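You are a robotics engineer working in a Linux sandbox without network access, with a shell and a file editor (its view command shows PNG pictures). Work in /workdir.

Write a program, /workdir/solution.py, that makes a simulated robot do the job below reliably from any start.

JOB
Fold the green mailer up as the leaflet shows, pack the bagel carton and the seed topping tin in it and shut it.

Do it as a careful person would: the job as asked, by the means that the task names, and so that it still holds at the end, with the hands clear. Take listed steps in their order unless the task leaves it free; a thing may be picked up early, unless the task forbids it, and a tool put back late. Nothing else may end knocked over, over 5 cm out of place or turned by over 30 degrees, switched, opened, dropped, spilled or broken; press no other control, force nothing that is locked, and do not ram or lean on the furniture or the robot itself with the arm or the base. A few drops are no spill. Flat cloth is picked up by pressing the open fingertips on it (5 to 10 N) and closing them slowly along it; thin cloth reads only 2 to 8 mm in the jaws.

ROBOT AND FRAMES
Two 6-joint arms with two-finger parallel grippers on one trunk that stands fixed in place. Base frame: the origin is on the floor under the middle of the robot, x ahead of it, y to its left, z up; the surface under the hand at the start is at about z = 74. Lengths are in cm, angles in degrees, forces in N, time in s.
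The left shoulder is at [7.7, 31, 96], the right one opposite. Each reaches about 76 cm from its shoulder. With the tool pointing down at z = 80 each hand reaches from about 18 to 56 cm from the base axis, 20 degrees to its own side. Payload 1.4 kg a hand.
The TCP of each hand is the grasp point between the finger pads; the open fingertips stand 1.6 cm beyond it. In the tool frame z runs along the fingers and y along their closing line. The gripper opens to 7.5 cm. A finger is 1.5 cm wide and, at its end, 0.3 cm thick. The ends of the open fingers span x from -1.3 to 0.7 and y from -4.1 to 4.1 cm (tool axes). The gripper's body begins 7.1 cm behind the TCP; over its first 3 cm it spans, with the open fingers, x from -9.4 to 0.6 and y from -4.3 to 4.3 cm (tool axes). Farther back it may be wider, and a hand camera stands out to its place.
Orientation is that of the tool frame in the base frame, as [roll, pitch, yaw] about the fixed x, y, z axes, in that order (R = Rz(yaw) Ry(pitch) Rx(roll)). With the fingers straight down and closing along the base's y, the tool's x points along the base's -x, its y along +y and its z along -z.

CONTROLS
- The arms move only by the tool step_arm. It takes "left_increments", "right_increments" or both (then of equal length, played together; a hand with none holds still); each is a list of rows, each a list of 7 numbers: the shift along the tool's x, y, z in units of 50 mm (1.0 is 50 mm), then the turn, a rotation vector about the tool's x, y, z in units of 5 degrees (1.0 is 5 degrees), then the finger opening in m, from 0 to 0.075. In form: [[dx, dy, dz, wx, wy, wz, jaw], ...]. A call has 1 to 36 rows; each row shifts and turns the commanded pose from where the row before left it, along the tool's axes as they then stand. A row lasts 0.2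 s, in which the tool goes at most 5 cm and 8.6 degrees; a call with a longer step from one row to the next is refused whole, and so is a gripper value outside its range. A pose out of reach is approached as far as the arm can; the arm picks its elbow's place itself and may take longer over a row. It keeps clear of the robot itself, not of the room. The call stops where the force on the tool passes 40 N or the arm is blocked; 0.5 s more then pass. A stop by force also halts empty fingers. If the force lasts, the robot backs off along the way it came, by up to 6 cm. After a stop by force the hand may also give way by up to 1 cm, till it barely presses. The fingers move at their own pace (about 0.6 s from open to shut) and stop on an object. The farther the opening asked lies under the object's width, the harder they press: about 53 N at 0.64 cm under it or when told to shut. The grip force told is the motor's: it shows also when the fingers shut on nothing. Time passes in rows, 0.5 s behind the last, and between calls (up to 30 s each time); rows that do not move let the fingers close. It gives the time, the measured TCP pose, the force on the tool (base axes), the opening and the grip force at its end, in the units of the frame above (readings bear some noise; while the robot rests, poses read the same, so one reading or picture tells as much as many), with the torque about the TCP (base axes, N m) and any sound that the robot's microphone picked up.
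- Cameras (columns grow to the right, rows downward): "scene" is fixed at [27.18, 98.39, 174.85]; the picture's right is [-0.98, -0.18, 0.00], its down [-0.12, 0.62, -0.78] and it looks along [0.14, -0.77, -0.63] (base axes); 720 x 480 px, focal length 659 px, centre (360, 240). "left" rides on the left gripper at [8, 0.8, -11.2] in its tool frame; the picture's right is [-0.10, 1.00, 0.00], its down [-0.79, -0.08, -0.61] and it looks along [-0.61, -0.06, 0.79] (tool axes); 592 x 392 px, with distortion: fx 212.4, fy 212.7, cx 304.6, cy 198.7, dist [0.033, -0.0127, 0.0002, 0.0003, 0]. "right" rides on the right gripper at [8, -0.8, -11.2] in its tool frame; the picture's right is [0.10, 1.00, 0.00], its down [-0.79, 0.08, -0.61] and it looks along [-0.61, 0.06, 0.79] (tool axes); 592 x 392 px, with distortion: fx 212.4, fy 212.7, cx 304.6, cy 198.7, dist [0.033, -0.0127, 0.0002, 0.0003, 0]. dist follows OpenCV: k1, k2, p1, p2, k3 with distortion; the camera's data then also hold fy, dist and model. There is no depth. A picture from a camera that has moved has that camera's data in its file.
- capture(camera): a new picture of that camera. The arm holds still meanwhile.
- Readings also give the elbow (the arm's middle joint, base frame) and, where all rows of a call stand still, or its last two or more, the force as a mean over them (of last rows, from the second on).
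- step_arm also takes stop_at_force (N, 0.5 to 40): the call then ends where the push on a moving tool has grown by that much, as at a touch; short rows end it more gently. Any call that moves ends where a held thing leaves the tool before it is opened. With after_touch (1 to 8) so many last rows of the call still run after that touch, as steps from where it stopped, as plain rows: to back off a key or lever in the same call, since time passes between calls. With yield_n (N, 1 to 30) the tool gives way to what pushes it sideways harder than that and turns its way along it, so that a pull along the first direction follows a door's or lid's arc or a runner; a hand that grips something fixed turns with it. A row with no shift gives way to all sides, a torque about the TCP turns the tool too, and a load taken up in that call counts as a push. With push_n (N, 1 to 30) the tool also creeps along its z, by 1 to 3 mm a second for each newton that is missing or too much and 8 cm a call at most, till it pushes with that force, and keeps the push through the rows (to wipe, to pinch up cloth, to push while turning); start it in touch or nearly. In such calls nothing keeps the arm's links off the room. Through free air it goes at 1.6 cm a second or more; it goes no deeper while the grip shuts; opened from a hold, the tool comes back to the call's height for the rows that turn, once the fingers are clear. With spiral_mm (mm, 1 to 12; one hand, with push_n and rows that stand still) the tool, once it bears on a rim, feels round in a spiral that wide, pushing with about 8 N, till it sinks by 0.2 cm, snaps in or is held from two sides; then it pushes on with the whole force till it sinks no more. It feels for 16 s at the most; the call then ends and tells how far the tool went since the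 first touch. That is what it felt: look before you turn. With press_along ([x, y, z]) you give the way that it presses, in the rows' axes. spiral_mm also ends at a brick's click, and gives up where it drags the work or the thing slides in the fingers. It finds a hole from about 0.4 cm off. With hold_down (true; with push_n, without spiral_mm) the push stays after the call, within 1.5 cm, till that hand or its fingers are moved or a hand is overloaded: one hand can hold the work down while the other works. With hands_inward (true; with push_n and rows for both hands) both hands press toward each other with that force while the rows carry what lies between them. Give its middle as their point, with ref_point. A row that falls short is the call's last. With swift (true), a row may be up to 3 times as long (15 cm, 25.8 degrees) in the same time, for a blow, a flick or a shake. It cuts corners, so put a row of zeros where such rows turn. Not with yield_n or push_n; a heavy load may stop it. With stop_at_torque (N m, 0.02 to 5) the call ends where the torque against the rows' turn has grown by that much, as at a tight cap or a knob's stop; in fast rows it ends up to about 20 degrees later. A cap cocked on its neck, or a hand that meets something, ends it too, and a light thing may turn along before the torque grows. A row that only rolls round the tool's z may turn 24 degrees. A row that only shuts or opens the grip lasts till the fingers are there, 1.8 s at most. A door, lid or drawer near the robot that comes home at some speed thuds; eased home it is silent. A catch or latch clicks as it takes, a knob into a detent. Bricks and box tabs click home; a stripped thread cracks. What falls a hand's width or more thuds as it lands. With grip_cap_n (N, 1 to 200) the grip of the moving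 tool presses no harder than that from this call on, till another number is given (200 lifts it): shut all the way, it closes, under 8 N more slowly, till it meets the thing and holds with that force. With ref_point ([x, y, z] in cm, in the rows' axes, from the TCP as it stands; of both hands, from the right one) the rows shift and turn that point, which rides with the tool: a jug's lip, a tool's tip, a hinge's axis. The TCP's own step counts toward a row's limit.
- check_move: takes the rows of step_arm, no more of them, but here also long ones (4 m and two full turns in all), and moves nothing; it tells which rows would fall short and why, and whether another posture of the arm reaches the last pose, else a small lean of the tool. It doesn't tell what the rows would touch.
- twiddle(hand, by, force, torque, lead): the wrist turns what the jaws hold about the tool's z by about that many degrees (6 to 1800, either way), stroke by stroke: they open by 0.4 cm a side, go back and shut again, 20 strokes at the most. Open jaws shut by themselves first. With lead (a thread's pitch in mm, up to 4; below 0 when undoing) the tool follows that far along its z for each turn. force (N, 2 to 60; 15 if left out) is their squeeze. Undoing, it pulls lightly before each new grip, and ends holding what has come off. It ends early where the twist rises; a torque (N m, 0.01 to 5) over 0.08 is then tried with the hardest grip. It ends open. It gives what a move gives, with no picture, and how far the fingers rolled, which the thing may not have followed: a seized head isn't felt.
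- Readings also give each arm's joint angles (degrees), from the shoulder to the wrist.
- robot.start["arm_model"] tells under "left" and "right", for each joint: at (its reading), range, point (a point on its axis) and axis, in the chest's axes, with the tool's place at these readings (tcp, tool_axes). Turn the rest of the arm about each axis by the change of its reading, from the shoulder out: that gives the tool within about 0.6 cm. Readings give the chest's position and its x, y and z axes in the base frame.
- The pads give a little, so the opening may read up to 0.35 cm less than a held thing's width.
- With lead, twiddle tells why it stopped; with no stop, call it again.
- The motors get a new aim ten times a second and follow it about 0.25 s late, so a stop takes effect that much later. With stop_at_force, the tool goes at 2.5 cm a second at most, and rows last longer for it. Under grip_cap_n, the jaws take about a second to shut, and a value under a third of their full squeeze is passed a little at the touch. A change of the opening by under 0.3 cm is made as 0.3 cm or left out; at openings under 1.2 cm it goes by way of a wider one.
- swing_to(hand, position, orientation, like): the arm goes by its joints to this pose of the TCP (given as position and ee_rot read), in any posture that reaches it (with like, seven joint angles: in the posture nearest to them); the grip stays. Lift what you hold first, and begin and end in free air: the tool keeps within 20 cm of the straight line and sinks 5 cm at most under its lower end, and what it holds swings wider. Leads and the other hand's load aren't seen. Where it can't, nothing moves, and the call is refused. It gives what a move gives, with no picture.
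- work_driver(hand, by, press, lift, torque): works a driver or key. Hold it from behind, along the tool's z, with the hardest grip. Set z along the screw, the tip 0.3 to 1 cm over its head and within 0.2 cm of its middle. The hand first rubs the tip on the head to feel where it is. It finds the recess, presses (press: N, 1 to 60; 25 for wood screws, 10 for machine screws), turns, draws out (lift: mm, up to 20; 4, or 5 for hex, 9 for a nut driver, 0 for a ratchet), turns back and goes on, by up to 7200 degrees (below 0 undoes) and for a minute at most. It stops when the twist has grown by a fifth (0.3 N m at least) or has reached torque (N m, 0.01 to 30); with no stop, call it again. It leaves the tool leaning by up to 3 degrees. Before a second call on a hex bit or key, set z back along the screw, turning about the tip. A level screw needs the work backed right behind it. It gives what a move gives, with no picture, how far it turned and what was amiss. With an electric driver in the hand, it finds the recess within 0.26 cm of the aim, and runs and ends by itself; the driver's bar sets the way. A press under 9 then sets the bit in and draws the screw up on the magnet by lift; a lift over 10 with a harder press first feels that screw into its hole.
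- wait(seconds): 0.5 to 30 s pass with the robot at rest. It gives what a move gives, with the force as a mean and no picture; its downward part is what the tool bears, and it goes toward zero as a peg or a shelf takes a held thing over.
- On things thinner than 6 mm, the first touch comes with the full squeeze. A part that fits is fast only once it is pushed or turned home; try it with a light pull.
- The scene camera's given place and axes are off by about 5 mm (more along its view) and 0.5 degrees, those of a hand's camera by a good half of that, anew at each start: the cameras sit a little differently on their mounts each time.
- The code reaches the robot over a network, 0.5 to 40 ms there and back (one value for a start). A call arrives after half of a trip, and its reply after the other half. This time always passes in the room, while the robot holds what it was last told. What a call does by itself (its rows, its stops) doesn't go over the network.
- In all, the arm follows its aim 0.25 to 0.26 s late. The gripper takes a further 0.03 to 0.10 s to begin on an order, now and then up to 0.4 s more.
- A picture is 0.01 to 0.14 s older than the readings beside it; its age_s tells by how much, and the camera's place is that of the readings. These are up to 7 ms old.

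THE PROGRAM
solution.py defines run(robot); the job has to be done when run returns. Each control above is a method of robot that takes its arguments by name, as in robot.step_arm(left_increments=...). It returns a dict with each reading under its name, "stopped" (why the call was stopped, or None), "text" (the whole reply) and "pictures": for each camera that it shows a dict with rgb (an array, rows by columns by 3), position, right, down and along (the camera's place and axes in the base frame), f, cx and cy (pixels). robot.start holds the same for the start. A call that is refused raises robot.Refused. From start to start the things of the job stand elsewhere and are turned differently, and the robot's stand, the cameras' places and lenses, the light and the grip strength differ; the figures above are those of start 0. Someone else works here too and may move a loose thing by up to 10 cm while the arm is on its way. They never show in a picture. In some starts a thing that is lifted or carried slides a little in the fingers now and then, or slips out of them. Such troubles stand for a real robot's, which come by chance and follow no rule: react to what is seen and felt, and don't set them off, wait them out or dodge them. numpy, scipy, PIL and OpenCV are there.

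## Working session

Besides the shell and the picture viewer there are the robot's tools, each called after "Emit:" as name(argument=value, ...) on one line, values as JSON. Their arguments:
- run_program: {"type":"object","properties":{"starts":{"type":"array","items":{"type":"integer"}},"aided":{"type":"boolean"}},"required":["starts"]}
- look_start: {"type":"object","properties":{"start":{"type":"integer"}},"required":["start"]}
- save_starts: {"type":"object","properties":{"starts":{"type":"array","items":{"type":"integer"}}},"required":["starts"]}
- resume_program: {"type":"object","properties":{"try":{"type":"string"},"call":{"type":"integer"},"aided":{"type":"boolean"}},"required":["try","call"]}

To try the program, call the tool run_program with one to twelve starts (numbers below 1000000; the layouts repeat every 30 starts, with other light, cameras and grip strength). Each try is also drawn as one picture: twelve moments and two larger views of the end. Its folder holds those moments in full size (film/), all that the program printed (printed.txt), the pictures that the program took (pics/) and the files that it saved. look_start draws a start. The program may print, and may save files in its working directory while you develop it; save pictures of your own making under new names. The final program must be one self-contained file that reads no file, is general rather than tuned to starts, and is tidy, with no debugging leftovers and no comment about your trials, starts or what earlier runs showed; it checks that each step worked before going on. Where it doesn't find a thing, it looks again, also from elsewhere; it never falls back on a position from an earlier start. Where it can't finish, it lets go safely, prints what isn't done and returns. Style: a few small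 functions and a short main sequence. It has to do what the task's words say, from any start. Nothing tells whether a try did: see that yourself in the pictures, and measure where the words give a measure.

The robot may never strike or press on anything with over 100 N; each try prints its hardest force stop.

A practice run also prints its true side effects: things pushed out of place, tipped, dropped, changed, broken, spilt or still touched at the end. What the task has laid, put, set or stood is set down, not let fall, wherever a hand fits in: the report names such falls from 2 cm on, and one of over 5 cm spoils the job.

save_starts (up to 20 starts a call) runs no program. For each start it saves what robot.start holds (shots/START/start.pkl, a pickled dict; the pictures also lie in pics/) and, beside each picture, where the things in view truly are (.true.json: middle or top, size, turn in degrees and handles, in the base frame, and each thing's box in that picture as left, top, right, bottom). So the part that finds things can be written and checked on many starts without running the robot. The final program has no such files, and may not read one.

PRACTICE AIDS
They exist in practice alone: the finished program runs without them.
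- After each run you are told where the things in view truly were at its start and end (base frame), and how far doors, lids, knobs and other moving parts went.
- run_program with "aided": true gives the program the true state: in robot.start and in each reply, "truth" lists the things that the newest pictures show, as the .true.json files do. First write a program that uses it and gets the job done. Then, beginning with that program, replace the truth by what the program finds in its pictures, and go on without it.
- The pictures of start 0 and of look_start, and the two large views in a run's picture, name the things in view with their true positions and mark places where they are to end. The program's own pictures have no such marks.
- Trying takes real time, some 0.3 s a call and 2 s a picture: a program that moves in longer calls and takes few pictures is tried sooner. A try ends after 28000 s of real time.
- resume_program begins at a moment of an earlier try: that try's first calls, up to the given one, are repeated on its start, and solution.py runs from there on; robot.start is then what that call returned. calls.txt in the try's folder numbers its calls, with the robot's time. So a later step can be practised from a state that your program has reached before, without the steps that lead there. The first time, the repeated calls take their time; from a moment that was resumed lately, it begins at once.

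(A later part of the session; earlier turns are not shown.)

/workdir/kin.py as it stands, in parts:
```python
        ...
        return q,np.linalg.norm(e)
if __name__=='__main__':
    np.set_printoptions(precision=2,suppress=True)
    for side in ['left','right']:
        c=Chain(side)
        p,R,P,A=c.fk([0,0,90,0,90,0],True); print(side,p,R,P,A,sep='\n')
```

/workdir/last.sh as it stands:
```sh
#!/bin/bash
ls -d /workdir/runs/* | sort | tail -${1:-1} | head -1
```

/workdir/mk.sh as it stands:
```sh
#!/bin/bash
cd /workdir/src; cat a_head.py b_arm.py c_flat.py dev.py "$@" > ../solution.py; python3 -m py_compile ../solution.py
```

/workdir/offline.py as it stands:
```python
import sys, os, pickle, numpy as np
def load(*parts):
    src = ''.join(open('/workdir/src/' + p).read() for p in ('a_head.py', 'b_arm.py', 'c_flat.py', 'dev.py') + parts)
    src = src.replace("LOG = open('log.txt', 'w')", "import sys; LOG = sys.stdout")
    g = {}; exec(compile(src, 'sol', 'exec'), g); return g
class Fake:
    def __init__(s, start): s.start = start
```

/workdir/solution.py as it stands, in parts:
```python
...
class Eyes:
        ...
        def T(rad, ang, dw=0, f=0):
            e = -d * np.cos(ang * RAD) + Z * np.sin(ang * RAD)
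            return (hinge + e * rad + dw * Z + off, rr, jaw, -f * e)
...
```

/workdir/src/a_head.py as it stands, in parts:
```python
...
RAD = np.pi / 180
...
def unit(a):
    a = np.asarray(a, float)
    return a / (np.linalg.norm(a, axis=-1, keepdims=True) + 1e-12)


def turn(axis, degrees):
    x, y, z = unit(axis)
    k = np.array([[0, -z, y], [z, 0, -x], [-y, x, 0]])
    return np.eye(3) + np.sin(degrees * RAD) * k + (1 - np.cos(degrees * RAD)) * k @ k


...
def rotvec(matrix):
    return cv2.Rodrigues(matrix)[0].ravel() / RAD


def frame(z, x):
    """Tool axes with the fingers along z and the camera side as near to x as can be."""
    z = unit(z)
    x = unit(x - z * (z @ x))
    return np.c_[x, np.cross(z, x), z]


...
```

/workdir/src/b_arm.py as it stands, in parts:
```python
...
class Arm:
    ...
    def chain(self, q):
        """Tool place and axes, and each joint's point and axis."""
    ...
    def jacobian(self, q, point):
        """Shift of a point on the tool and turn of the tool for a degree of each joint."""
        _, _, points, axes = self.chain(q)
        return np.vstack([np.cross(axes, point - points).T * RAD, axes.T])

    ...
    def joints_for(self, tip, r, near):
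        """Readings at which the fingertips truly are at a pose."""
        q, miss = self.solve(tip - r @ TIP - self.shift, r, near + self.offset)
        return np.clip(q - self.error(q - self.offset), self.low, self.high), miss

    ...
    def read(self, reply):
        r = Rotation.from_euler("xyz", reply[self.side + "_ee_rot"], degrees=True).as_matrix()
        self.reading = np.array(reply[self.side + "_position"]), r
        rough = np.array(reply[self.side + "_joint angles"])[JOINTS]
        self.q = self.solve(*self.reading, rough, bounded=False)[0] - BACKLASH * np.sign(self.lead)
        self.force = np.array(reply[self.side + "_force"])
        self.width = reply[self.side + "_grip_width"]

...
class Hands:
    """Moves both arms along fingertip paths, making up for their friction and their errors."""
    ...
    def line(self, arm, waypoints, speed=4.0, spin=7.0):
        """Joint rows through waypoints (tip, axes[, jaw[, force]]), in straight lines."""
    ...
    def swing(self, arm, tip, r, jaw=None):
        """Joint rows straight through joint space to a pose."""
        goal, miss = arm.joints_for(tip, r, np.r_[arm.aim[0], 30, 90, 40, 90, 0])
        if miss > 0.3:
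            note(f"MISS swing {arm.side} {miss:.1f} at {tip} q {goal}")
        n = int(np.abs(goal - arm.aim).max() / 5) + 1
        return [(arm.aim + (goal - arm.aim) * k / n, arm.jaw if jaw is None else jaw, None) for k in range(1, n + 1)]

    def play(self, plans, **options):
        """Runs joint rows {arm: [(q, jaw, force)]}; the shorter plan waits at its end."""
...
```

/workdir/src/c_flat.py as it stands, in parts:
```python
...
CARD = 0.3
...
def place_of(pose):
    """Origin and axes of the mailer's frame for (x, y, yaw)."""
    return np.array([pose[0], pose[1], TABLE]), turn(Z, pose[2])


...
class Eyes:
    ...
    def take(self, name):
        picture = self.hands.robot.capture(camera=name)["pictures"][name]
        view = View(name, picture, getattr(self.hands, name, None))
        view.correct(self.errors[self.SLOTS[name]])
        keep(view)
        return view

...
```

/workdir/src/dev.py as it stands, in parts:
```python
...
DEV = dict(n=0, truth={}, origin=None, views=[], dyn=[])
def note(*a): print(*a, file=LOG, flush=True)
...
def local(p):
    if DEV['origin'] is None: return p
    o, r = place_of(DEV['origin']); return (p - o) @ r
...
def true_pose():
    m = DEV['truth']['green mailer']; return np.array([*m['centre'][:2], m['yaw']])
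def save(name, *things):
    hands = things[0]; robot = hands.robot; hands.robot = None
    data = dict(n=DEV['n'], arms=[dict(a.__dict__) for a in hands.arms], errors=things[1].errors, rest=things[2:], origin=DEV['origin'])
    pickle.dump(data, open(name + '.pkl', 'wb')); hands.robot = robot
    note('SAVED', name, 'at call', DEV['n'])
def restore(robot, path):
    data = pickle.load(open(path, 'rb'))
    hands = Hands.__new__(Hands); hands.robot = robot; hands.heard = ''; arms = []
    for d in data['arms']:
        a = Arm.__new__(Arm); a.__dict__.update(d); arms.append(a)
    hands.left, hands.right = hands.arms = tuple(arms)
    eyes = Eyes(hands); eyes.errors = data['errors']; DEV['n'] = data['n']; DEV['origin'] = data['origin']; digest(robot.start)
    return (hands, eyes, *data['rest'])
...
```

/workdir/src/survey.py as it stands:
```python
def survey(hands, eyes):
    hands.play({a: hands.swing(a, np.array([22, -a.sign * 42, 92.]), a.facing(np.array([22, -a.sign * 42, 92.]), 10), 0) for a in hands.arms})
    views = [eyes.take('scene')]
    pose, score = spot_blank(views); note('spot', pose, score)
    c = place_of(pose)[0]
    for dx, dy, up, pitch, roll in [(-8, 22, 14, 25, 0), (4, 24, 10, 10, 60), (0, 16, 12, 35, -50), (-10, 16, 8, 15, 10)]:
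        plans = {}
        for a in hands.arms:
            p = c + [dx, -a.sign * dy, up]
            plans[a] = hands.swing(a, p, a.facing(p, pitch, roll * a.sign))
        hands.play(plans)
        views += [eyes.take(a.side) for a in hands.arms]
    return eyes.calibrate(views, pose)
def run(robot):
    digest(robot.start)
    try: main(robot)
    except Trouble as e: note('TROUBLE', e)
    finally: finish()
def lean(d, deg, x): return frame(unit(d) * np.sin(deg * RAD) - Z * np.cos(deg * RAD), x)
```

View /workdir/tmp/plan.png

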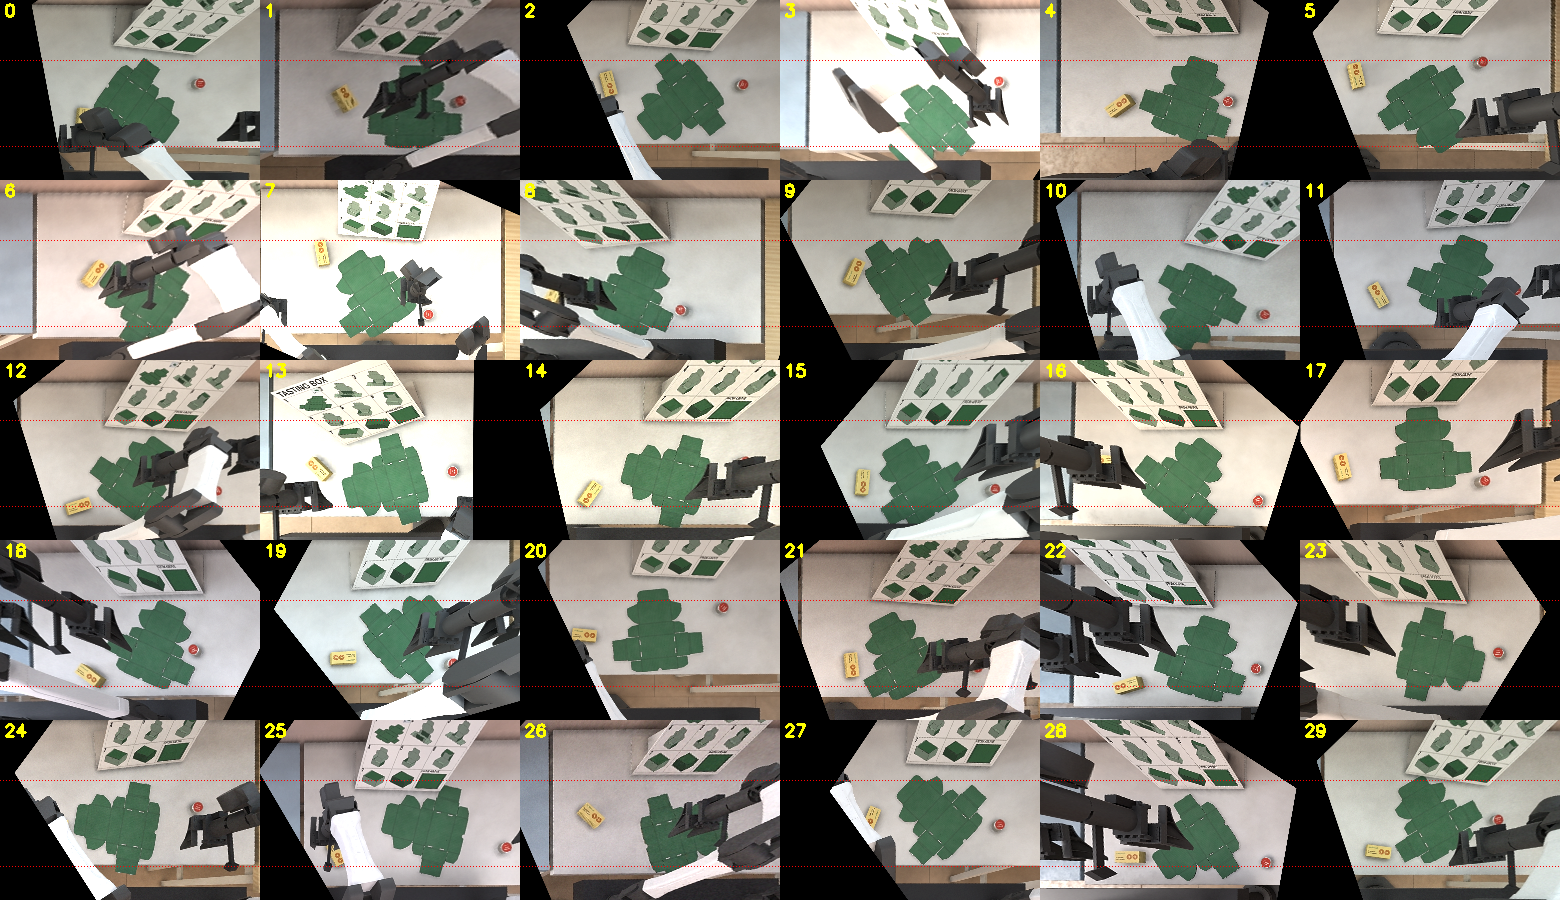

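```bash
cd /workdir && cat > src/e_moves.py <<'EOF'

# ---------------------------------------------------------------- moves in the mailer's frame

FRONT, BACK, SIDE, EAR, WALL = -5.65, 5.66, 9.32, 9.0, 6.3


def polar(radius, degrees):
    return radius * np.cos(degrees * RAD), radius * np.sin(degrees * RAD)


class Bench:
    """Fingertip moves in the mailer's frame, with u toward the moving arm's own side."""

    def __init__(self, hands, eyes, pose):
        self.hands, self.eyes, self.pose = hands, eyes, np.array(pose, float)

    def way(self, arm, at, lean=0, pitch=0, roll=0, jaw=0, finger=0, force=None):
        """A waypoint.  The fingers point to the middle by lean and to the back by pitch; roll turns
        the camera from the front to the arm's side; finger 1 or -1 puts that one fingertip there."""
        origin, axes = place_of(self.pose)
        axes = axes * [arm.sign, 1, 1]
        r = turn(Y, lean) @ turn(X, pitch) @ turn(Z, roll) @ frame(-Z, -Y)
        tip = np.array(at, float) - finger * jaw / 2 * r[:, 1]
        return origin + axes @ tip, axes @ r * [1, arm.sign, 1], jaw, None if force is None else axes @ force

    def rows(self, arm, points, speed=4.0, **style):
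        """Joint rows through points, each (u, v, w) or (u, v, w, {changes of style from here on})."""
        ways = []
        for point in points:
            style.update(*point[3:])
            ways.append(self.way(arm, point[:3], **style))
        return self.hands.line(arm, ways, speed)

    def go(self, arm, *points, **style):
        self.hands.play({arm: self.rows(arm, points, **style)})

    def press(self, arm, u, v, force=20, **style):
        """Holds the card down with both fingertips."""
        self.go(arm, (u, v, 3), (u, v, 1), (u, v, 0.1), *[(u, v, CARD, dict(force=-k * force * Z)) for k in (0.3, 0.6, 1)],
                jaw=7, **style)

    def rise(self, arm, by=6):
        p, r = arm.pose()
        self.hands.go(arm, (p, r), (p + Z, r), (p + by * Z, r))
EOF
cat > src/x1.py <<'EOF'
def sync(b):
    b.pose = true_pose(); DEV['origin'] = b.pose.copy()
def main(robot):
    hands, eyes, pose = restore(robot, '/workdir/tmp/good1.pkl'); L, R = hands.arms
    b = Bench(hands, eyes, pose)
    b.go(R, (22, -5, 14), lean=10, pitch=10, roll=30)
    b.go(L, (0, 6.5, 5), lean=20, roll=90, jaw=7)
    b.press(L, 0, 6.5, 8, lean=20, roll=90)
    start, goal = b.pose.copy(), np.array([38, 0, -90.]); ways = []
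    for k in np.linspace(0, 1, 9)[1:]:
        b.pose = start + k * (goal - start); ways.append(b.way(L, (0, 6.5, CARD), lean=20, roll=90, jaw=7, force=-8 * Z))
    hands.go(L, *ways); b.rise(L, 4); sync(b); note(b.pose)
    b.go(R, (3, -13, 8), pitch=5, roll=90, jaw=7, finger=1)
    b.press(L, 2, 6.5, lean=25, roll=90)
    def arc(a, r=WALL, f=0, dw=0):
        c, s = polar(1, a); return (3, FRONT - r * c, r * s + dw, dict(force=f * np.array([0, c, -s])))
    st = dict(pitch=5, roll=90, jaw=7, finger=1)
    b.go(R, arc(0, 7.1, 0, 1.2), arc(0, 7.1, 0, 0.4), arc(0, 7.1, 0, -0.2), arc(0, 6.7, 0, -0.2), arc(0, 6.3, 0, -0.2), arc(0, 6.3, 4, -0.2), arc(0, 6.3, 7, -0.2), **st)
    b.go(R, *[arc(a, f=7) for a in (5, 15, 30, 45)], **st)
    b.go(R, arc(45, 8), arc(20, 8), **st)
    st = dict(pitch=40, roll=90, jaw=4, finger=1)
    b.go(R, arc(10, 8), arc(0, 7.5, 0, 0.1), arc(0, 6.3, 0, 0.1), arc(0, 5.7, 0, 0.1), arc(5, 5.3), arc(15, 5), arc(30, 4.8), **st)
    for angles in ((45, 60, 75, 90), (105, 120)):
        b.go(R, *[arc(a, 4.8) for a in angles], **st)
    p, r = L.pose(); hands.go(L, (p, r), (p + [0, 2, 2], r), (p + [0, 12, 10], r))
    b.go(R, *[arc(a, 4.8) for a in (135, 150, 160, 170, 180)], **st)
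    b.go(R, *[arc(a, 4.8) for a in (160, 140, 120, 100, 80, 60)], arc(60, 9), **st)
    eyes.take('left')
EOF
./mk.sh e_moves.py survey.py x1.py
```

```text
(no output)
```

Emit:
resume_program(try="008_start1", call=16, aided=true)

```text
start 1: the program ran to its end; ended at 34 s after 8 calls; force stops 0; side effects: post box is still touched; post box back is still touched; picture: runs/014_start1/film.png
truly, at the start (base frame, cm): green mailer middle [37.5, -7.0, 74.1], turned -91.0 degrees; bagel carton middle [49.2, 28.5, 75.1], turned 33.0 degrees; green mailer inside top [37.9, -7.0, 74.3], turned -91.0 degrees; seed topping tin middle [47.7, -26.5, 74.8], turned -11.0 degrees; green mailer right inner wall middle [37.3, -26.4, 74.1], turned to 0.0 degrees (shut 90.0, open 0.0); green mailer right wall top middle [37.3, -23.0, 74.1], turned to 0.0 degrees (shut 90.0, open 0.0); green mailer right front ear middle [28.7, -18.4, 74.1], turned to -0.0 degrees (shut 90.0, open 0.0); green mailer left inner wall middle [37.7, 12.4, 74.1], turned to 0.0 degrees (shut 90.0, open 0.0); green mailer right outer wall middle [37.3, -19.5, 74.1], turned to -0.0 degrees (shut 90.0, open 0.0); green mailer left wall top middle [37.7, 9.0, 74.1], turned to 0.0 degrees (shut 90.0, open 0.0); green mailer right back ear middle [46.0, -18.6, 74.1], turned to 0.0 degrees (shut 90.0, open 0.0)
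truly, at the end (base frame, cm): green mailer middle [37.4, -3.8, 74.1], turned -91.0 degrees; bagel carton middle [49.2, 28.5, 75.1], turned 33.0 degrees; green mailer inside top [37.8, -3.8, 74.3], turned -91.0 degrees; seed topping tin middle [47.7, -26.5, 74.8], turned -11.0 degrees; green mailer front wall middle [28.7, -3.6, 74.2], turned to 0.0 degrees (shut 90.0, open 0.0); green mailer back wall middle [46.2, -4.0, 74.1], turned to -0.0 degrees (shut 90.0, open 0.0); green mailer right front ear middle [28.5, -15.1, 74.2], turned to 0.0 degrees (shut 90.0, open 0.0); green mailer left back ear middle [46.3, 7.5, 74.2], turned to 0.0 degrees (shut 90.0, open 0.0); green mailer lid middle [54.9, -4.2, 74.1], turned to 0.0 degrees (shut 90.0, open 0.0); green mailer left outer wall middle [37.7, 8.7, 74.2], turned to 0.0 degrees (shut 90.0, open 0.0); green mailer right outer wall middle [37.1, -16.3, 74.2], turned to 0.0 degrees (shut 90.0, open 0.0); green mailer left lid wing middle [55.1, 6.3, 74.2], turned to 0.0 degrees (shut 90.0, open 0.0); green mailer right back ear middle [45.8, -15.5, 74.2], turned to 0.0 degrees (shut 90.0, open 0.0); green mailer left front ear middle [29.0, 7.9, 74.2], turned to 0.0 degrees (shut 90.0, open 0.0); green mailer left wall top middle [37.8, 12.2, 74.2], turned to 0.0 degrees (shut 90.0, open 0.0); green mailer right wall top middle [37.1, -19.8, 74.2], turned to 0.0 degrees (shut 90.0, open 0.0)
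truly, parts that move: green mailer right inner wall turns from 90 (shut) to 0 (open) degrees: 0 at the start, 0 to 0 on the way, 0 at the end; green mailer right wall top turns from 90 (shut) to 0 (open) degrees: 0 at the start, 0 to 0 on the way, 0 at the end; green mailer right front ear turns from 90 (shut) to 0 (open) degrees: -0 at the start, -0 to -0 on the way, 0 at the end; green mailer left inner wall turns from 90 (shut) to 0 (open) degrees: 0 at the start, 0 to 0 on the way, 0 at the end; green mailer right outer wall turns from 90 (shut) to 0 (open) degrees: -0 at the start, -0 to -0 on the way, 0 at the end; green mailer left wall top turns from 90 (shut) to 0 (open) degrees: 0 at the start, 0 to 0 on the way, 0 at the end; green mailer right back ear turns from 90 (shut) to 0 (open) degrees: 0 at the start, 0 to 0 on the way, 0 at the end; green mailer left outer wall turns from 90 (shut) to 0 (open) degrees: -0 at the start, -0 to -0 on the way, 0 at the end
```

```bash
cd /workdir && cat $(./last.sh)/log.txt | cut -c1-200
```

```text
17 t20 R(21.9 -4.8 14.0) e(-0.1 0.2 -0.0) F(2 5 1) j0.0 M(37.5 -7.0 -91)  
18 t22 L(0.0 6.6 5.2) e(0.0 0.1 0.2) F(-8 -11 1) j7.0 M(37.5 -7.0 -91)  
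19 t24 L(-0.1 6.4 0.4) e(-0.1 -0.1 0.1) F(-4 -4 5) j7.0 M(37.5 -7.0 -91)  
20 t26 L(-5.0 6.4 0.4) e(2.2 -0.4 0.1) F(6 3 3) j7.0 M(37.4 -3.8 -91)  
21 t28 L(-4.8 6.3 4.2) e(0.2 -0.1 -0.2) F(3 5 -3) j7.0 M(37.4 -3.8 -91)  
[ 37.4  -3.8 -91. ]
22 t30 R(3.0 -9.4 8.4) e(-0.0 0.1 0.1) F(6 -3 0) j7.0 M(37.4 -3.8 -91)  
23 t32 L(-2.1 6.2 0.1) e(-0.1 -0.3 -0.2) F(2 0 16) j7.0 M(37.4 -3.8 -91)  
24 t34 R(3.0 -9.0 0.3) e(0.0 -0.5 0.2) F(3 -3 2) j7.0 M(37.4 -3.8 -91)  ['right hand out of reach, approached as far as the arm can: row 7 (row 7: the arm would meet the other arm; short by 2.6 cm and
TROUBLE desync
```

```bash
cd /workdir && cat > src/x2.py <<'EOF'
import re
def main(robot):
    hands, eyes, pose = restore(robot, '/workdir/tmp/good1.pkl'); L, R = hands.arms
    b = Bench(hands, eyes, [38, 0, -90]); rng = np.random.default_rng(0); out = []
    def style(): return dict(lean=rng.uniform(-5, 45), pitch=rng.uniform(-5, 50), roll=rng.choice([0, 90, rng.uniform(-60, 150)]))
    b.go(R, (32, 0, 14), lean=10, pitch=10, roll=30)
    for i in range(36):
        while True:
            w = b.way(L, (rng.uniform(-2, 12), rng.uniform(-10, 8), rng.uniform(7, 12)), **style())
            if L.joints_for(w[0], w[1], np.r_[L.aim[0], 30, 90, 40, 90, 0])[1] < 0.05: break
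        hands.play({L: hands.swing(L, w[0], w[1], jaw=rng.choice([0, 7]))})
        tl = local(L.pose()[0])
        for j in range(22):
            st = style()
            end = np.array([rng.uniform(-14, -2), rng.uniform(-12, 9), rng.uniform(4, 16)])
            ws = [b.way(R, end + [k, 0, 0], **st) for k in np.arange(33, -0.1, -1.0)]
            q, qs = np.r_[R.aim[0], 30, 90, 40, 90, 0], []
            for w in ws:
                q, miss = R.joints_for(w[0], w[1], q)
                if miss > 0.05: break
                qs.append(q)
            if len(qs) < 22: continue
            p0, r0 = R.command; rows = []
            for q in qs:
                p, r = R.chain(q)[:2]
                rows.append([*map(float, r0.T @ (p - p0) / 5), *map(float, rotvec(r0.T @ r) / 5), 0.0]); p0, r0 = p, r
            try: text = robot.check_move(right_increments=rows)['text']
            except robot.Refused as e: text = 'REFUSED ' + str(e)
            out.append((L.q.copy(), L.width, qs, text))
    pickle.dump(out, open('checks.pkl', 'wb'))
    for o in out[:5]: note(o[3][:400])
EOF
./mk.sh e_moves.py survey.py x2.py
```

```text
(no output)
```

Emit:
resume_program(try="008_start1", call=16)

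```text
start 1: the program ran to its end; ended at 168 s after 785 calls; force stops 0; side effects: none; picture: runs/015_start1/film.png
truly, at the start (base frame, cm): green mailer middle [37.5, -7.0, 74.1], turned -91.0 degrees; bagel carton middle [49.2, 28.5, 75.1], turned 33.0 degrees; green mailer inside top [37.9, -7.0, 74.3], turned -91.0 degrees; seed topping tin middle [47.7, -26.5, 74.8], turned -11.0 degrees; green mailer right inner wall middle [37.3, -26.4, 74.1], turned to 0.0 degrees (shut 90.0, open 0.0); green mailer right wall top middle [37.3, -23.0, 74.1], turned to 0.0 degrees (shut 90.0, open 0.0); green mailer right front ear middle [28.7, -18.4, 74.1], turned to -0.0 degrees (shut 90.0, open 0.0); green mailer left inner wall middle [37.7, 12.4, 74.1], turned to 0.0 degrees (shut 90.0, open 0.0); green mailer right outer wall middle [37.3, -19.5, 74.1], turned to -0.0 degrees (shut 90.0, open 0.0); green mailer left wall top middle [37.7, 9.0, 74.1], turned to 0.0 degrees (shut 90.0, open 0.0); green mailer right back ear middle [46.0, -18.6, 74.1], turned to 0.0 degrees (shut 90.0, open 0.0)
truly, at the end (base frame, cm): green mailer middle [37.5, -7.0, 74.1], turned -91.0 degrees; bagel carton middle [49.2, 28.5, 75.1], turned 33.0 degrees; green mailer inside top [37.9, -7.0, 74.3], turned -91.0 degrees; seed topping tin middle [47.7, -26.5, 74.8], turned -11.0 degrees; green mailer left outer wall middle [37.6, 5.5, 74.1], turned to -0.0 degrees (shut 90.0, open 0.0); green mailer left wall top middle [37.7, 9.0, 74.1], turned to 0.0 degrees (shut 90.0, open 0.0); green mailer left back ear middle [46.3, 4.4, 74.1], turned to 0.0 degrees (shut 90.0, open 0.0); green mailer left inner wall middle [37.7, 12.4, 74.1], turned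 to 0.0 degrees (shut 90.0, open 0.0); green mailer left front ear middle [29.0, 4.6, 74.1], turned to -0.0 degrees (shut 90.0, open 0.0); green mailer back wall middle [46.3, -7.1, 74.1], turned to -0.0 degrees (shut 90.0, open 0.0); green mailer right inner wall middle [37.3, -26.4, 74.1], turned to 0.0 degrees (shut 90.0, open 0.0); green mailer right wall top middle [37.3, -23.0, 74.1], turned to 0.0 degrees (shut 90.0, open 0.0); green mailer left lid wing middle [55.1, 3.3, 74.1], turned to 0.0 degrees (shut 90.0, open 0.0); green mailer front wall middle [28.7, -6.9, 74.1], turned to 0.0 degrees (shut 90.0, open 0.0); green mailer right outer wall middle [37.3, -19.5, 74.1], turned to -0.0 degrees (shut 90.0, open 0.0); green mailer lid middle [54.9, -7.2, 74.1], turned to -0.0 degrees (shut 90.0, open 0.0)
truly, parts that move: green mailer right inner wall turns from 90 (shut) to 0 (open) degrees: 0 at the start, 0 to 0 on the way, 0 at the end; green mailer right wall top turns from 90 (shut) to 0 (open) degrees: 0 at the start, 0 to 0 on the way, 0 at the end; green mailer right front ear turns from 90 (shut) to 0 (open) degrees: -0 at the start, -0 to -0 on the way, -0 at the end; green mailer left inner wall turns from 90 (shut) to 0 (open) degrees: 0 at the start, 0 to 0 on the way, 0 at the end; green mailer right outer wall turns from 90 (shut) to 0 (open) degrees: -0 at the start, -0 to -0 on the way, -0 at the end; green mailer left wall top turns from 90 (shut) to 0 (open) degrees: 0 at the start, 0 to 0 on the way, 0 at the end; green mailer right back ear turns from 90 (shut) to 0 (open) degrees: 0 at the start, 0 to 0 on the way, 0 at the end; green mailer left outer wall turns from 90 (shut) to 0 (open) degrees: -0 at the start, -0 to -0 on the way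, -0 at the end
```

```bash
cd /workdir && tail -22 $(./last.sh)/log.txt | cut -c1-420; ls $(./last.sh)
```

```text
38 t99 L(-7.5 4.7 7.9) e(-0.0 0.0 0.0) F(-5 -8 -0) j7.0   
39 t106 L(-9.9 7.8 9.6) e(0.0 -0.1 -0.5) F(3 4 -1) j0.0   
40 t114 L(-15.0 4.2 7.2) e(-0.7 -0.6 -0.3) F(3 5 -1) j7.0   
41 t115 L(-14.7 4.3 7.2) e(-0.4 -0.4 -0.3) F(1 3 -3) j7.0   
42 t120 L(-8.3 -1.3 8.7) e(-0.3 -0.1 -0.4) F(-0 2 -0) j0.0   
43 t123 L(-8.2 -5.3 8.7) e(-0.0 0.0 -0.2) F(-7 -4 -0) j0.0   
44 t125 L(-12.8 1.9 10.9) e(-0.2 0.1 -0.2) F(-5 -6 -1) j7.0   
45 t129 L(-16.5 -7.7 9.2) e(-0.1 -0.1 -0.1) F(4 4 -3) j7.0   
46 t132 L(-11.3 -3.1 7.3) e(-0.1 -0.1 -0.2) F(-1 -2 0) j7.0   
47 t137 L(-12.8 -5.1 9.2) e(-0.0 -0.0 -0.1) F(-7 -3 -0) j0.0   
48 t140 L(-13.1 2.5 9.4) e(-0.1 -0.0 -0.2) F(3 3 -2) j7.0   
49 t145 L(-7.0 7.0 12.0) e(-0.1 0.1 0.1) F(1 1 0) j7.0   
50 t148 L(-12.7 -6.1 9.7) e(-0.0 -0.2 -0.2) F(2 5 -1) j0.0   
51 t152 L(-18.6 -3.1 11.8) e(-0.1 -0.1 0.0) F(2 3 1) j0.0   
52 t155 L(-12.7 -7.5 7.8) e(-0.1 -0.0 0.1) F(0 -7 0) j0.0   
53 t162 L(-11.1 -6.0 11.9) e(0.2 0.2 0.2) F(2 2 -1) j0.0   
54 t168 L(-9.9 2.6 9.2) e(0.0 0.1 0.1) F(-2 -7 2) j0.0   
every row is in reach
every row is in reach
right hand would fall short: row 26, 27, 28, 29, 30, 31, 32, 33, 34 (row 26: the arm would meet the other arm; short by 1.2 cm and 0.0 degrees; no clear posture reaches the last pose from here; it does with the tool turned by [-17.0, 24.0, 6.0] degrees about the base axes)
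every row is in reach
every row is in reach
calls.txt
checks.pkl
dev.pkl
film
film.png
log.txt
printed.txt
solution.py
```

```bash
cd /workdir && cat > t_coll.py <<'EOF'
from offline import *
import re
globals().update(load())
from scipy.optimize import least_squares
H=Hands(Fake(pickle.load(open('shots/1/start.pkl','rb')))); L,R=H.arms
D=pickle.load(open('runs/015_start1/checks.pkl','rb'))
pairs=[]; lab=[]; reasons={}
for ql,w,qs,t in D:
    m=re.search(r'\(row (\d+): ([^;]*);',t)
    if not m: 
        if 'every' in t: pairs.append((ql,qs[-1])); lab.append(1)
        continue
    k=int(m[1])-1; reasons[m[2]]=reasons.get(m[2],0)+1
    if 'other arm' in m[2] and k>0:
        pairs+= [(ql,qs[k-1]),(ql,qs[k])]; lab+=[1,-1]
print(len(D),reasons,len(lab)); lab=np.array(lab)
def geo(a,qs):
    c=[a.chain(q) for q in qs]
    return np.array([x[0] for x in c]),np.array([x[1] for x in c])*[1,a.sign,1],np.array([x[2] for x in c]),np.array([x[3] for x in c])
GL,GR=geo(L,[p[0] for p in pairs]),geo(R,[p[1] for p in pairs])
p,r,P,A=[g[0] for g in GR]; print('joints in tool',((P-p)@r).round(1)[3:])
def spheres(G,z):
    p,r,P,A=G; T=z[12:].reshape(-1,4)
    c=[P[:,2]+(P[:,3]-P[:,2])*k+np.cross(unit(P[:,3]-P[:,2]),A[:,3])*(z[4]+z[5]*k) for k in (0.3,0.5,0.65,0.8,0.9)]+[P[:,3],(P[:,3]+P[:,4])/2,P[:,4],P[:,4]+A[:,4]*z[7]]
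    rad=[z[0]]*5+[z[1],z[2],z[3],z[6]]
    c+= [p+r@t[:3] for t in T]; rad+=list(T[:,3])
    return np.stack(c,1),np.array(rad)
def dist(z,soft):
    a,ra=spheres(GL,z); b,rb=spheres(GR,z)
    d=(np.linalg.norm(a[:,:,None]-b[:,None],axis=-1)-ra[:,None]-rb).reshape(len(a),-1)
    m=d.min(1); return m-soft*np.log(np.exp(-(d-m[:,None])/soft).sum(1)) if soft else m
T0=[[0,0,0,2],[0,0,-4,3],[-3,0,-7,4],[-7,0,-8,4],[0,0,-9,4],[0,0,-14,4],[-4,0,-13,4],[-4,0,-18,4],[4,0,-11,2],[8,0,-11,3],[-3,3,-9,3],[-3,-3,-9,3],[-7,3,-9,2],[-7,-3,-9,2]]
z0=np.r_[[4,4,4,4,0,0,3,3,0,0,0,0],np.ravel(T0)].astype(float); z=z0.copy()
for soft in (0.5,0.25,0.1):
    s=least_squares(lambda z:np.r_[np.maximum(0,0.35-lab*dist(z,soft)),(z-z0)*0.06],z,max_nfev=25,loss='soft_l1',f_scale=0.5); z=s.x
    d=lab*dist(z,0); print(soft,'wrong',(d<0).mean().round(3),'worst',np.sort(d)[[0,3,10,30]])
print(z[:8]); print(z[12:].reshape(-1,4)); np.save('tmp/coll.npy',z)
EOF
time python3 t_coll.py
```

```text
747 {'the arm would meet the other arm': 508, "the arm would meet the robot's body": 20} 1233
joints in tool [[ -4.2   0.1 -24. ]
 [ -6.7   3.2 -16.6]
 [ -4.4   0.  -13.1]]
0.5 wrong 0.273 worst [-4.83 -2.17 -1.89 -1.36]
0.25 wrong 0.247 worst [-5.49 -2.28 -1.83 -1.19]
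0.1 wrong 0.247 worst [-5.4  -2.2  -1.71 -1.17]
[2.85 5.91 4.85 4.58 1.43 2.36 4.38 0.43]
[[  1.2    4.65   0.61   1.05]
 [ -0.22  -1.94  -4.29   0.32]
 [ -3.33  -1.1   -9.68   0.47]
 [-10.13  -1.29  -9.62  -0.34]
 [  0.73  -4.59 -11.04   1.64]
 [  0.29  -1.24 -12.94   1.12]
 [ -5.13   0.75 -12.48   1.14]
 [ -4.49   1.22 -16.96   3.37]
 [  4.36   0.27 -11.14   1.04]
 [ 10.21  -1.22  -9.9    1.48]
 [ -1.99   4.15  -6.98   0.2 ]
 [ -2.13  -4.09  -7.99   0.73]
 [ -8.57   4.3   -7.69   0.46]
 [ -8.73  -2.24  -5.59   0.04]]
real	1m40.540s
user	1m33.304s
sys	0m12.962s
```

```bash
cd /workdir && cat > dry.py <<'EOF'
from offline import *
ZC=np.load('/workdir/tmp/coll.npy')
def spheres(a,q):
    p,r,P,A=a.chain(q); r=r*[1,a.sign,1]; z=ZC; T=z[12:].reshape(-1,4)
    d=P[3]-P[2]; n=np.cross(d/np.linalg.norm(d),A[3])
    c=[P[2]+d*k+n*(z[4]+z[5]*k) for k in (0.3,0.5,0.65,0.8,0.9)]+[P[3],(P[3]+P[4])/2,P[4],P[4]+A[4]*z[7]]
    return np.vstack([c,p+T[:,:3]@r.T]),np.r_[[z[0]]*5,z[1],z[2],z[3],z[6],T[:,3]]
NAMES=['fore']*5+['j4','j45','j5','j5b']+['fing']*2+['body']*4+['mot']*2+['cam']*2+['body']*4
def clearance(L,ql,R,qr):
    (a,ra),(b,rb)=spheres(L,ql),spheres(R,qr)
    d=np.linalg.norm(a[:,None]-b,axis=-1)-ra[:,None]-rb; i,j=np.unravel_index(d.argmin(),d.shape)
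    return d.min(),NAMES[i]+'/'+NAMES[j]
BODY=np.array([[x,y,z] for x in (-9.4,-4.4,.6) for y in (-4.3,4.3) for z in (-7.1,-10)]+[[10,y,z] for y in (-2,2) for z in (-9.5,-13)]+[[-4.4+3.5*np.cos(t),3.5*np.sin(t),z] for t in np.arange(6) for z in (-13,-17,-21)])
def make(*parts,start=1,pose=(38,0,-90)):
    g=load(*parts); H=g['Hands']
    class Dry(H):
        log=[]; quiet=False
        def play(s,plans,**o):
            n=max(map(len,plans.values())); best=(99,''); low=99; lim=99; path=[]
            for i in range(n):
                for a,rows in plans.items():
                    a.aim,a.jaw,_=rows[min(i,len(rows)-1)]; a.q=a.aim.copy(); a.width=a.jaw
                    p,r=a.pose(); pts=p+(BODY-g['TIP'])@r.T; low=min(low,pts[:,2].min()-74); path.append(pts)
                    lim=min(lim,np.minimum(a.q-a.low,a.high-a.q).min())
                best=min(best,clearance(s.left,s.left.q,s.right,s.right.q))
            s.log.append((best[0],low,lim,np.array(path)))
            if not s.quiet:
                print('%2d rows'%n,' '.join(a.side[0].upper()+g['fmt'](g['local'](a.pose()[0]))+g['fmt'](a.q,0) for a in plans),'| clear %.1f %s low %.1f lim %.0f'%(*best,low,lim))
    h=Dry(Fake(pickle.load(open(f'/workdir/shots/{start}/start.pkl','rb'))))
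    g['DEV']['origin']=np.array(pose,float)
    return g,h,g['Bench'](h,None,pose)
def pair(b,l,r):
    """clearance and joint margins for two static (point, style) poses"""
    L,R=b.hands.arms; qs=[];ms=[]
    for a,(pt,st) in ((L,l),(R,r)):
        w=b.way(a,pt,**st); q,m=a.joints_for(w[0],w[1],np.array([30,30,90,40,90,0.])); qs.append(q); ms.append(m)
    return (*clearance(L,qs[0],R,qs[1]),max(ms))
EOF
cat > t_d1.py <<'EOF'
from dry import *
g,h,b=make('e_moves.py')
lift=lambda u:((u,-12,0),dict(pitch=5,roll=90,jaw=7,finger=1))
print('check',pair(b,((2,6.5,.3),dict(lean=25,roll=90,jaw=7)),lift(3)))
for u in (3,0):
  for l in [((0,6.5,.3),dict(lean=45,roll=90,jaw=7)),((2,6.5,.3),dict(lean=40,roll=90,jaw=7)),((2,6.5,.3),dict(lean=30,roll=-90,jaw=7))]:
    for lean in (0,20,35):
      print(u,l,lean,'%.1f %s %.1f'%pair(b,l,((u,-12,0),dict(pitch=5,lean=lean,roll=90,jaw=7,finger=1))), '%.1f %s %.1f'%pair(b,l,((u,-9,5),dict(pitch=5,lean=lean,roll=90,jaw=7,finger=1))),'%.1f %s %.1f'%pair(b,l,((u,-3,4),dict(pitch=40,lean=lean,roll=90,jaw=4,finger=1))))
EOF
python3 t_d1.py
```

```text
check (np.float64(4.24008834640835), 'j4/j45', np.float64(0.0004213632424195304))
3 ((0, 6.5, 0.3), {'lean': 45, 'roll': 90, 'jaw': 7}) 0 3.5 j4/j5 0.0 0.1 j4/j5 0.0 6.0 body/body 0.0
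3 ((0, 6.5, 0.3), {'lean': 45, 'roll': 90, 'jaw': 7}) 20 7.3 j4/j5 0.0 5.4 j4/j5 0.0 6.6 body/body 0.0
3 ((0, 6.5, 0.3), {'lean': 45, 'roll': 90, 'jaw': 7}) 35 8.8 body/body 0.0 6.4 body/body 0.0 6.7 body/body 0.0
3 ((2, 6.5, 0.3), {'lean': 40, 'roll': 90, 'jaw': 7}) 0 4.3 j4/j5 0.0 0.6 j4/j5 0.0 6.2 body/body 0.0
3 ((2, 6.5, 0.3), {'lean': 40, 'roll': 90, 'jaw': 7}) 20 7.6 body/j5 0.0 5.8 j4/j5 0.0 6.4 body/body 0.0
3 ((2, 6.5, 0.3), {'lean': 40, 'roll': 90, 'jaw': 7}) 35 8.9 body/body 0.0 6.6 body/body 0.0 6.9 body/body 0.0
3 ((2, 6.5, 0.3), {'lean': 30, 'roll': -90, 'jaw': 7}) 0 6.2 body/j5 0.0 4.3 j4/j5 0.0 4.9 body/body 0.0
3 ((2, 6.5, 0.3), {'lean': 30, 'roll': -90, 'jaw': 7}) 20 7.8 cam/j5 0.0 6.0 cam/body 0.0 7.1 body/body 0.0
3 ((2, 6.5, 0.3), {'lean': 30, 'roll': -90, 'jaw': 7}) 35 8.9 cam/j5 0.0 7.4 cam/body 0.0 8.2 cam/body 0.0
0 ((0, 6.5, 0.3), {'lean': 45, 'roll': 90, 'jaw': 7}) 0 2.5 j4/j5 0.0 -1.3 j4/j5 0.0 5.2 j4/j5 0.0
0 ((0, 6.5, 0.3), {'lean': 45, 'roll': 90, 'jaw': 7}) 20 5.2 j4/j5 0.0 3.0 j4/j5 0.0 6.0 body/fing 0.0
0 ((0, 6.5, 0.3), {'lean': 45, 'roll': 90, 'jaw': 7}) 35 7.8 body/j5 0.0 5.2 body/body 0.0 6.0 fing/fing 0.0
0 ((2, 6.5, 0.3), {'lean': 40, 'roll': 90, 'jaw': 7}) 0 3.3 j4/j5 0.0 -0.8 j4/j5 0.0 5.6 body/fing 0.0
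0 ((2, 6.5, 0.3), {'lean': 40, 'roll': 90, 'jaw': 7}) 20 5.9 j4/j5 0.0 3.3 j4/j5 0.0 6.4 body/fing 0.0
0 ((2, 6.5, 0.3), {'lean': 40, 'roll': 90, 'jaw': 7}) 35 8.2 body/j5 0.0 5.8 body/body 0.0 6.5 fing/fing 0.0
0 ((2, 6.5, 0.3), {'lean': 30, 'roll': -90, 'jaw': 7}) 0 4.9 j4/j5 0.0 2.4 j4/j5 0.0 4.8 body/body 0.0
0 ((2, 6.5, 0.3), {'lean': 30, 'roll': -90, 'jaw': 7}) 20 7.5 body/body 0.0 5.3 cam/body 0.0 5.7 body/body 0.0
0 ((2, 6.5, 0.3), {'lean': 30, 'roll': -90, 'jaw': 7}) 35 8.1 cam/j5 0.0 5.9 cam/body 0.0 7.5 body/body 0.0
```

```bash
cd /workdir && python3 - <<'EOF'
p='dry.py'; s=open(p).read()
s=s.replace("a.aim,a.jaw,_=rows[min(i,len(rows)-1)]; a.q=a.aim.copy(); a.width=a.jaw","a.aim,a.jaw,f=rows[min(i,len(rows)-1)]; a.q=a.aim.copy(); a.width=a.jaw\n                    a.cmd=a.q+(0 if f is None else np.asarray(f)@a.jacobian(a.q,a.pose()[0])[:3]/g['RAD']/100/g['STIFFNESS'])")
s=s.replace("np.minimum(a.q-a.low,a.high-a.q).min()","np.minimum(a.cmd-a.low,a.high-a.cmd).min()")
s=s.replace("best=min(best,clearance(s.left,s.left.q,s.right,s.right.q))","best=min(best,clearance(s.left,s.left.q,s.right,s.right.q),*[clearance(s.left,x,s.right,y) for x in (s.left.q,s.left.cmd) for y in (s.right.q,s.right.cmd)])")
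s=s.replace("    g['DEV']['origin']=","    for a in h.arms: a.cmd=a.q.copy()\n    g['DEV']['origin']=")
s+='''
if __name__=='__main__':
    import sys
    pose=[float(x) for x in sys.argv[2].split(',')] if len(sys.argv)>2 else (38,0,-90)
    g,h,b=make(*sys.argv[1].split(','),pose=pose)
    class E:
        def take(s,n): pass
    b.eyes=E(); g['sync']=lambda b:None
    h.quiet=True
    for a in h.arms: b.go(a,(22,-5,14),lean=10,pitch=10,roll=30)
    h.quiet=False
    g['steps'](b)
'''
open(p,'w').write(s)
EOF
cat > src/x0.py <<'EOF'
def sync(b):
    b.pose = true_pose(); DEV['origin'] = b.pose.copy()
def main(robot):
    hands, eyes, pose = restore(robot, FROM)
    b = Bench(hands, eyes, pose); steps(b)
    save('end', hands, eyes, b.pose)
EOF
cat > src/x1.py <<'EOF'
FROM = '/workdir/tmp/good1.pkl'
def steps(b):
    hands = b.hands; L, R = hands.arms
    b.go(R, (22, -5, 14), lean=10, pitch=10, roll=30)
    b.go(L, (0, 6.5, 5), lean=20, roll=90, jaw=7)
    b.press(L, 0, 6.5, 16, lean=20, roll=90)
    start, goal = b.pose.copy(), np.array([38, 0, -90.]); ways = []
    for k in np.linspace(0, 1, 9)[1:]:
        b.pose = start + k * (goal - start); ways.append(b.way(L, (0, 6.5, CARD), lean=20, roll=90, jaw=7, force=-16 * Z))
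    hands.go(L, *ways); b.rise(L, 4); sync(b); note(b.pose)
    b.go(L, (2, 6.5, 5), lean=35, roll=90, jaw=7)
    b.press(L, 2, 6.5, lean=35, roll=90)
    def arc(a, r=WALL, f=0, dw=0):
        c, s = polar(1, a); return (3, FRONT - r * c, r * s + dw, dict(force=f * np.array([0, c, -s])))
    st = dict(lean=25, pitch=5, roll=90, jaw=7, finger=1)
    b.go(R, (3, -13, 8), **st)
    b.go(R, arc(0, 7.1, 0, 1.2), arc(0, 7.1, 0, 0.5), arc(0, 7.1, 0, 0), arc(0, 6.7, 0, 0), arc(0, 6.3, 0, 0), arc(0, 6.3, 3, 0), arc(0, 6.3, 6, 0), **st)
    b.go(R, *[arc(a, f=6) for a in (5, 15, 30, 45)], **st)
    b.go(R, arc(45, 8), arc(20, 8), **st)
    st = dict(lean=10, pitch=40, roll=90, jaw=4, finger=1)
    b.go(R, arc(10, 8), arc(0, 7.5, 0, 0.1), arc(0, 6.3, 0, 0.1), arc(0, 5.7, 0, 0.1), arc(5, 5.3), arc(15, 5), arc(30, 4.8), **st)
    for angles in ((45, 60, 75, 90), (105, 120)):
        b.go(R, *[arc(a, 4.8) for a in angles], **st)
    p, r = L.pose(); hands.go(L, (p, r), (p + [0, 2, 2], r), (p + [0, 12, 10], r))
    b.go(R, *[arc(a, 4.8) for a in (135, 150, 160, 170, 180)], **st)
    b.go(R, *[arc(a, 4.8) for a in (160, 140, 120, 100, 80, 60)], arc(60, 9), **st)
    b.eyes.take('left')
EOF
python3 dry.py e_moves.py,x0.py,x1.py;  ./mk.sh e_moves.py survey.py x0.py x1.py
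```

```text
 1 rows R(22.0 -5.0 14.0)(14 3 120 45 83 -14) | clear 30.6 body/body low 22.0 lim 41
 9 rows L(-0.0 6.5 5.0)(36 50 73 45 74 -52) | clear 13.2 body/body low 12.0 lim 41
 6 rows L(-0.0 6.5 0.3)(36 54 76 38 74 -52) | clear 13.4 j4/body low 7.1 lim 44
 8 rows L(-0.0 6.5 0.3)(36 54 76 38 74 -52) | clear 13.4 j4/body low 7.3 lim 46
 3 rows L(-0.0 6.5 4.3)(36 50 73 44 74 -52) | clear 13.4 j4/body low 7.3 lim 42
[ 38.   0. -90.]
 3 rows L(-2.0 6.5 5.0)(29 42 91 28 60 -56) | clear 14.6 body/body low 8.4 lim 48
 6 rows L(-2.0 6.5 0.3)(29 47 93 21 60 -56) | clear 18.0 body/body low 3.5 lim 56
 9 rows R(3.1 -9.5 8.3)(48 13 126 19 77 -38) | clear 8.2 j4/body low 14.0 lim 44
 8 rows R(3.1 -8.5 0.3)(47 27 130 1 77 -40) | clear 5.5 body/body low 6.0 lim 42
 4 rows R(3.1 -6.6 4.7)(44 21 124 13 76 -42) | clear 5.6 body/body low 6.5 lim 45
 2 rows R(3.1 -9.7 3.0)(48 21 130 6 78 -38) | clear 7.3 j4/body low 8.7 lim 43
12 rows R(3.2 -8.3 3.7)(67 26 133 -6 123 -27) | clear 9.8 j4/j5 low 5.1 lim 36
 4 rows R(3.2 -4.1 6.1)(61 24 129 -3 120 -34) | clear 7.0 j4/body low 8.4 lim 41
 2 rows R(3.2 -1.7 5.4)(57 27 126 -5 118 -37) | clear 5.5 j4/body low 9.2 lim 46
 6 rows L(-14.0 6.5 10.3)(14 30 97 44 56 -74) | clear 6.8 body/body low 3.7 lim 42
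 5 rows R(3.2 0.7 1.3)(54 37 124 -14 116 -40) | clear 10.7 fing/body low 5.0 lim 48
 8 rows R(3.2 -8.6 9.1)(68 16 130 8 123 -26) | clear 10.8 fing/body low 6.7 lim 42
```

Emit:
resume_program(try="008_start1", call=16, aided=true)

```text
start 1: the program ran to its end; ended at 39 s after 12 calls; force stops 0; side effects: post box is still touched; post box back is still touched; picture: runs/016_start1/film.png
truly, at the start (base frame, cm): green mailer middle [37.5, -7.0, 74.1], turned -91.0 degrees; bagel carton middle [49.2, 28.5, 75.1], turned 33.0 degrees; green mailer inside top [37.9, -7.0, 74.3], turned -91.0 degrees; seed topping tin middle [47.7, -26.5, 74.8], turned -11.0 degrees; green mailer right inner wall middle [37.3, -26.4, 74.1], turned to 0.0 degrees (shut 90.0, open 0.0); green mailer right wall top middle [37.3, -23.0, 74.1], turned to 0.0 degrees (shut 90.0, open 0.0); green mailer right front ear middle [28.7, -18.4, 74.1], turned to -0.0 degrees (shut 90.0, open 0.0); green mailer left inner wall middle [37.7, 12.4, 74.1], turned to 0.0 degrees (shut 90.0, open 0.0); green mailer right outer wall middle [37.3, -19.5, 74.1], turned to -0.0 degrees (shut 90.0, open 0.0); green mailer left wall top middle [37.7, 9.0, 74.1], turned to 0.0 degrees (shut 90.0, open 0.0); green mailer right back ear middle [46.0, -18.6, 74.1], turned to 0.0 degrees (shut 90.0, open 0.0)
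truly, at the end (base frame, cm): green mailer middle [37.4, -4.1, 74.1], turned -92.0 degrees; bagel carton middle [49.2, 28.5, 75.1], turned 33.0 degrees; green mailer inside top [37.8, -4.1, 74.3], turned -92.0 degrees; seed topping tin middle [47.7, -26.5, 74.8], turned -11.0 degrees; green mailer back wall middle [46.2, -4.4, 74.1], turned to -0.0 degrees (shut 90.0, open 0.0); green mailer front wall middle [28.6, -3.8, 74.2], turned to 0.1 degrees (shut 90.0, open 0.0); green mailer left back ear middle [46.4, 7.1, 74.2], turned to 0.0 degrees (shut 90.0, open 0.0); green mailer right front ear middle [28.3, -15.3, 74.2], turned to 0.0 degrees (shut 90.0, open 0.0); green mailer lid middle [54.8, -4.7, 74.1], turned to 0.0 degrees (shut 90.0, open 0.0); green mailer left outer wall middle [37.8, 8.4, 74.2], turned to 0.0 degrees (shut 90.0, open 0.0); green mailer left lid wing middle [55.2, 5.8, 74.2], turned to 0.0 degrees (shut 90.0, open 0.0); green mailer right back ear middle [45.6, -15.9, 74.2], turned to 0.0 degrees (shut 90.0, open 0.0); green mailer left wall top middle [37.9, 11.9, 74.2], turned to -0.0 degrees (shut 90.0, open 0.0); green mailer right outer wall middle [36.9, -16.6, 74.2], turned to 0.0 degrees (shut 90.0, open 0.0); green mailer left front ear middle [29.1, 7.7, 74.2], turned to 0.0 degrees (shut 90.0, open 0.0); green mailer right lid wing middle [54.5, -15.2, 74.2], turned to 0.0 degrees (shut 90.0, open 0.0)
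truly, parts that move: green mailer right inner wall turns from 90 (shut) to 0 (open) degrees: 0 at the start, 0 to 0 on the way, -0 at the end; green mailer right wall top turns from 90 (shut) to 0 (open) degrees: 0 at the start, 0 to 0 on the way, -0 at the end; green mailer right front ear turns from 90 (shut) to 0 (open) degrees: -0 at the start, -0 to -0 on the way, 0 at the end; green mailer left inner wall turns from 90 (shut) to 0 (open) degrees: 0 at the start, 0 to 0 on the way, 0 at the end; green mailer right outer wall turns from 90 (shut) to 0 (open) degrees: -0 at the start, -0 to -0 on the way, 0 at the end; green mailer left wall top turns from 90 (shut) to 0 (open) degrees: 0 at the start, 0 to 0 on the way, -0 at the end; green mailer right back ear turns from 90 (shut) to 0 (open) degrees: 0 at the start, 0 to 0 on the way, 0 at the end; green mailer left outer wall turns from 90 (shut) to 0 (open) degrees: -0 at the start, -0 to -0 on the way, 0 at the end
```

```bash
cd /workdir && cat $(./last.sh)/log.txt | cut -c1-200
```

```text
17 t20 R(22.0 -4.8 13.9) e(-0.0 0.2 -0.1) F(0 4 -1) j0.0 M(37.5 -7.0 -91)  
18 t23 L(-0.0 6.6 5.2) e(-0.0 0.1 0.2) F(0 -1 1) j7.0 M(37.5 -7.0 -91)  
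19 t24 L(-0.2 6.4 0.2) e(-0.2 -0.1 -0.1) F(3 4 13) j7.0 M(37.5 -7.0 -91)  
20 t26 L(-3.8 6.2 0.2) e(3.4 -0.7 -0.1) F(8 2 11) j7.0 M(37.4 -4.1 -92)  
21 t28 L(-3.9 5.9 3.9) e(-0.0 -0.3 -0.3) F(0 2 -3) j7.0 M(37.4 -4.1 -92)  
[ 37.4  -4.1 -92. ]
22 t29 L(-2.2 6.4 4.6) e(-0.2 -0.1 -0.4) F(3 7 -1) j7.0 M(37.4 -4.1 -92)  
23 t31 L(-2.3 6.1 -0.0) e(-0.3 -0.4 -0.3) F(4 4 17) j7.0 M(37.4 -4.1 -92)  
24 t33 R(3.2 -9.5 8.0) e(0.1 0.0 -0.3) F(4 -3 1) j7.0 M(37.4 -4.1 -92)  
25 t35 R(3.0 -8.1 0.6) e(-0.1 0.3 0.3) F(3 -10 4) j7.0 M(37.4 -4.1 -92)  
26 t36 R(3.0 -4.6 4.9) e(-0.2 2.0 0.2) F(1 -4 -2) j7.0 M(37.4 -4.1 -92)  
27 t37 R(3.1 -9.6 3.0) e(0.0 0.1 0.0) F(0 2 2) j7.0 M(37.4 -4.1 -92)  
28 t39 R(3.4 -11.7 2.7) e(0.2 -3.4 -1.0) F(3 2 3) j4.0 M(37.4 -4.1 -92)  ["right hand out of reach, approached as far as the arm can: row 6 (row 6: the arm would meet the robot's body; short by 0.6 cm
TROUBLE desync
```

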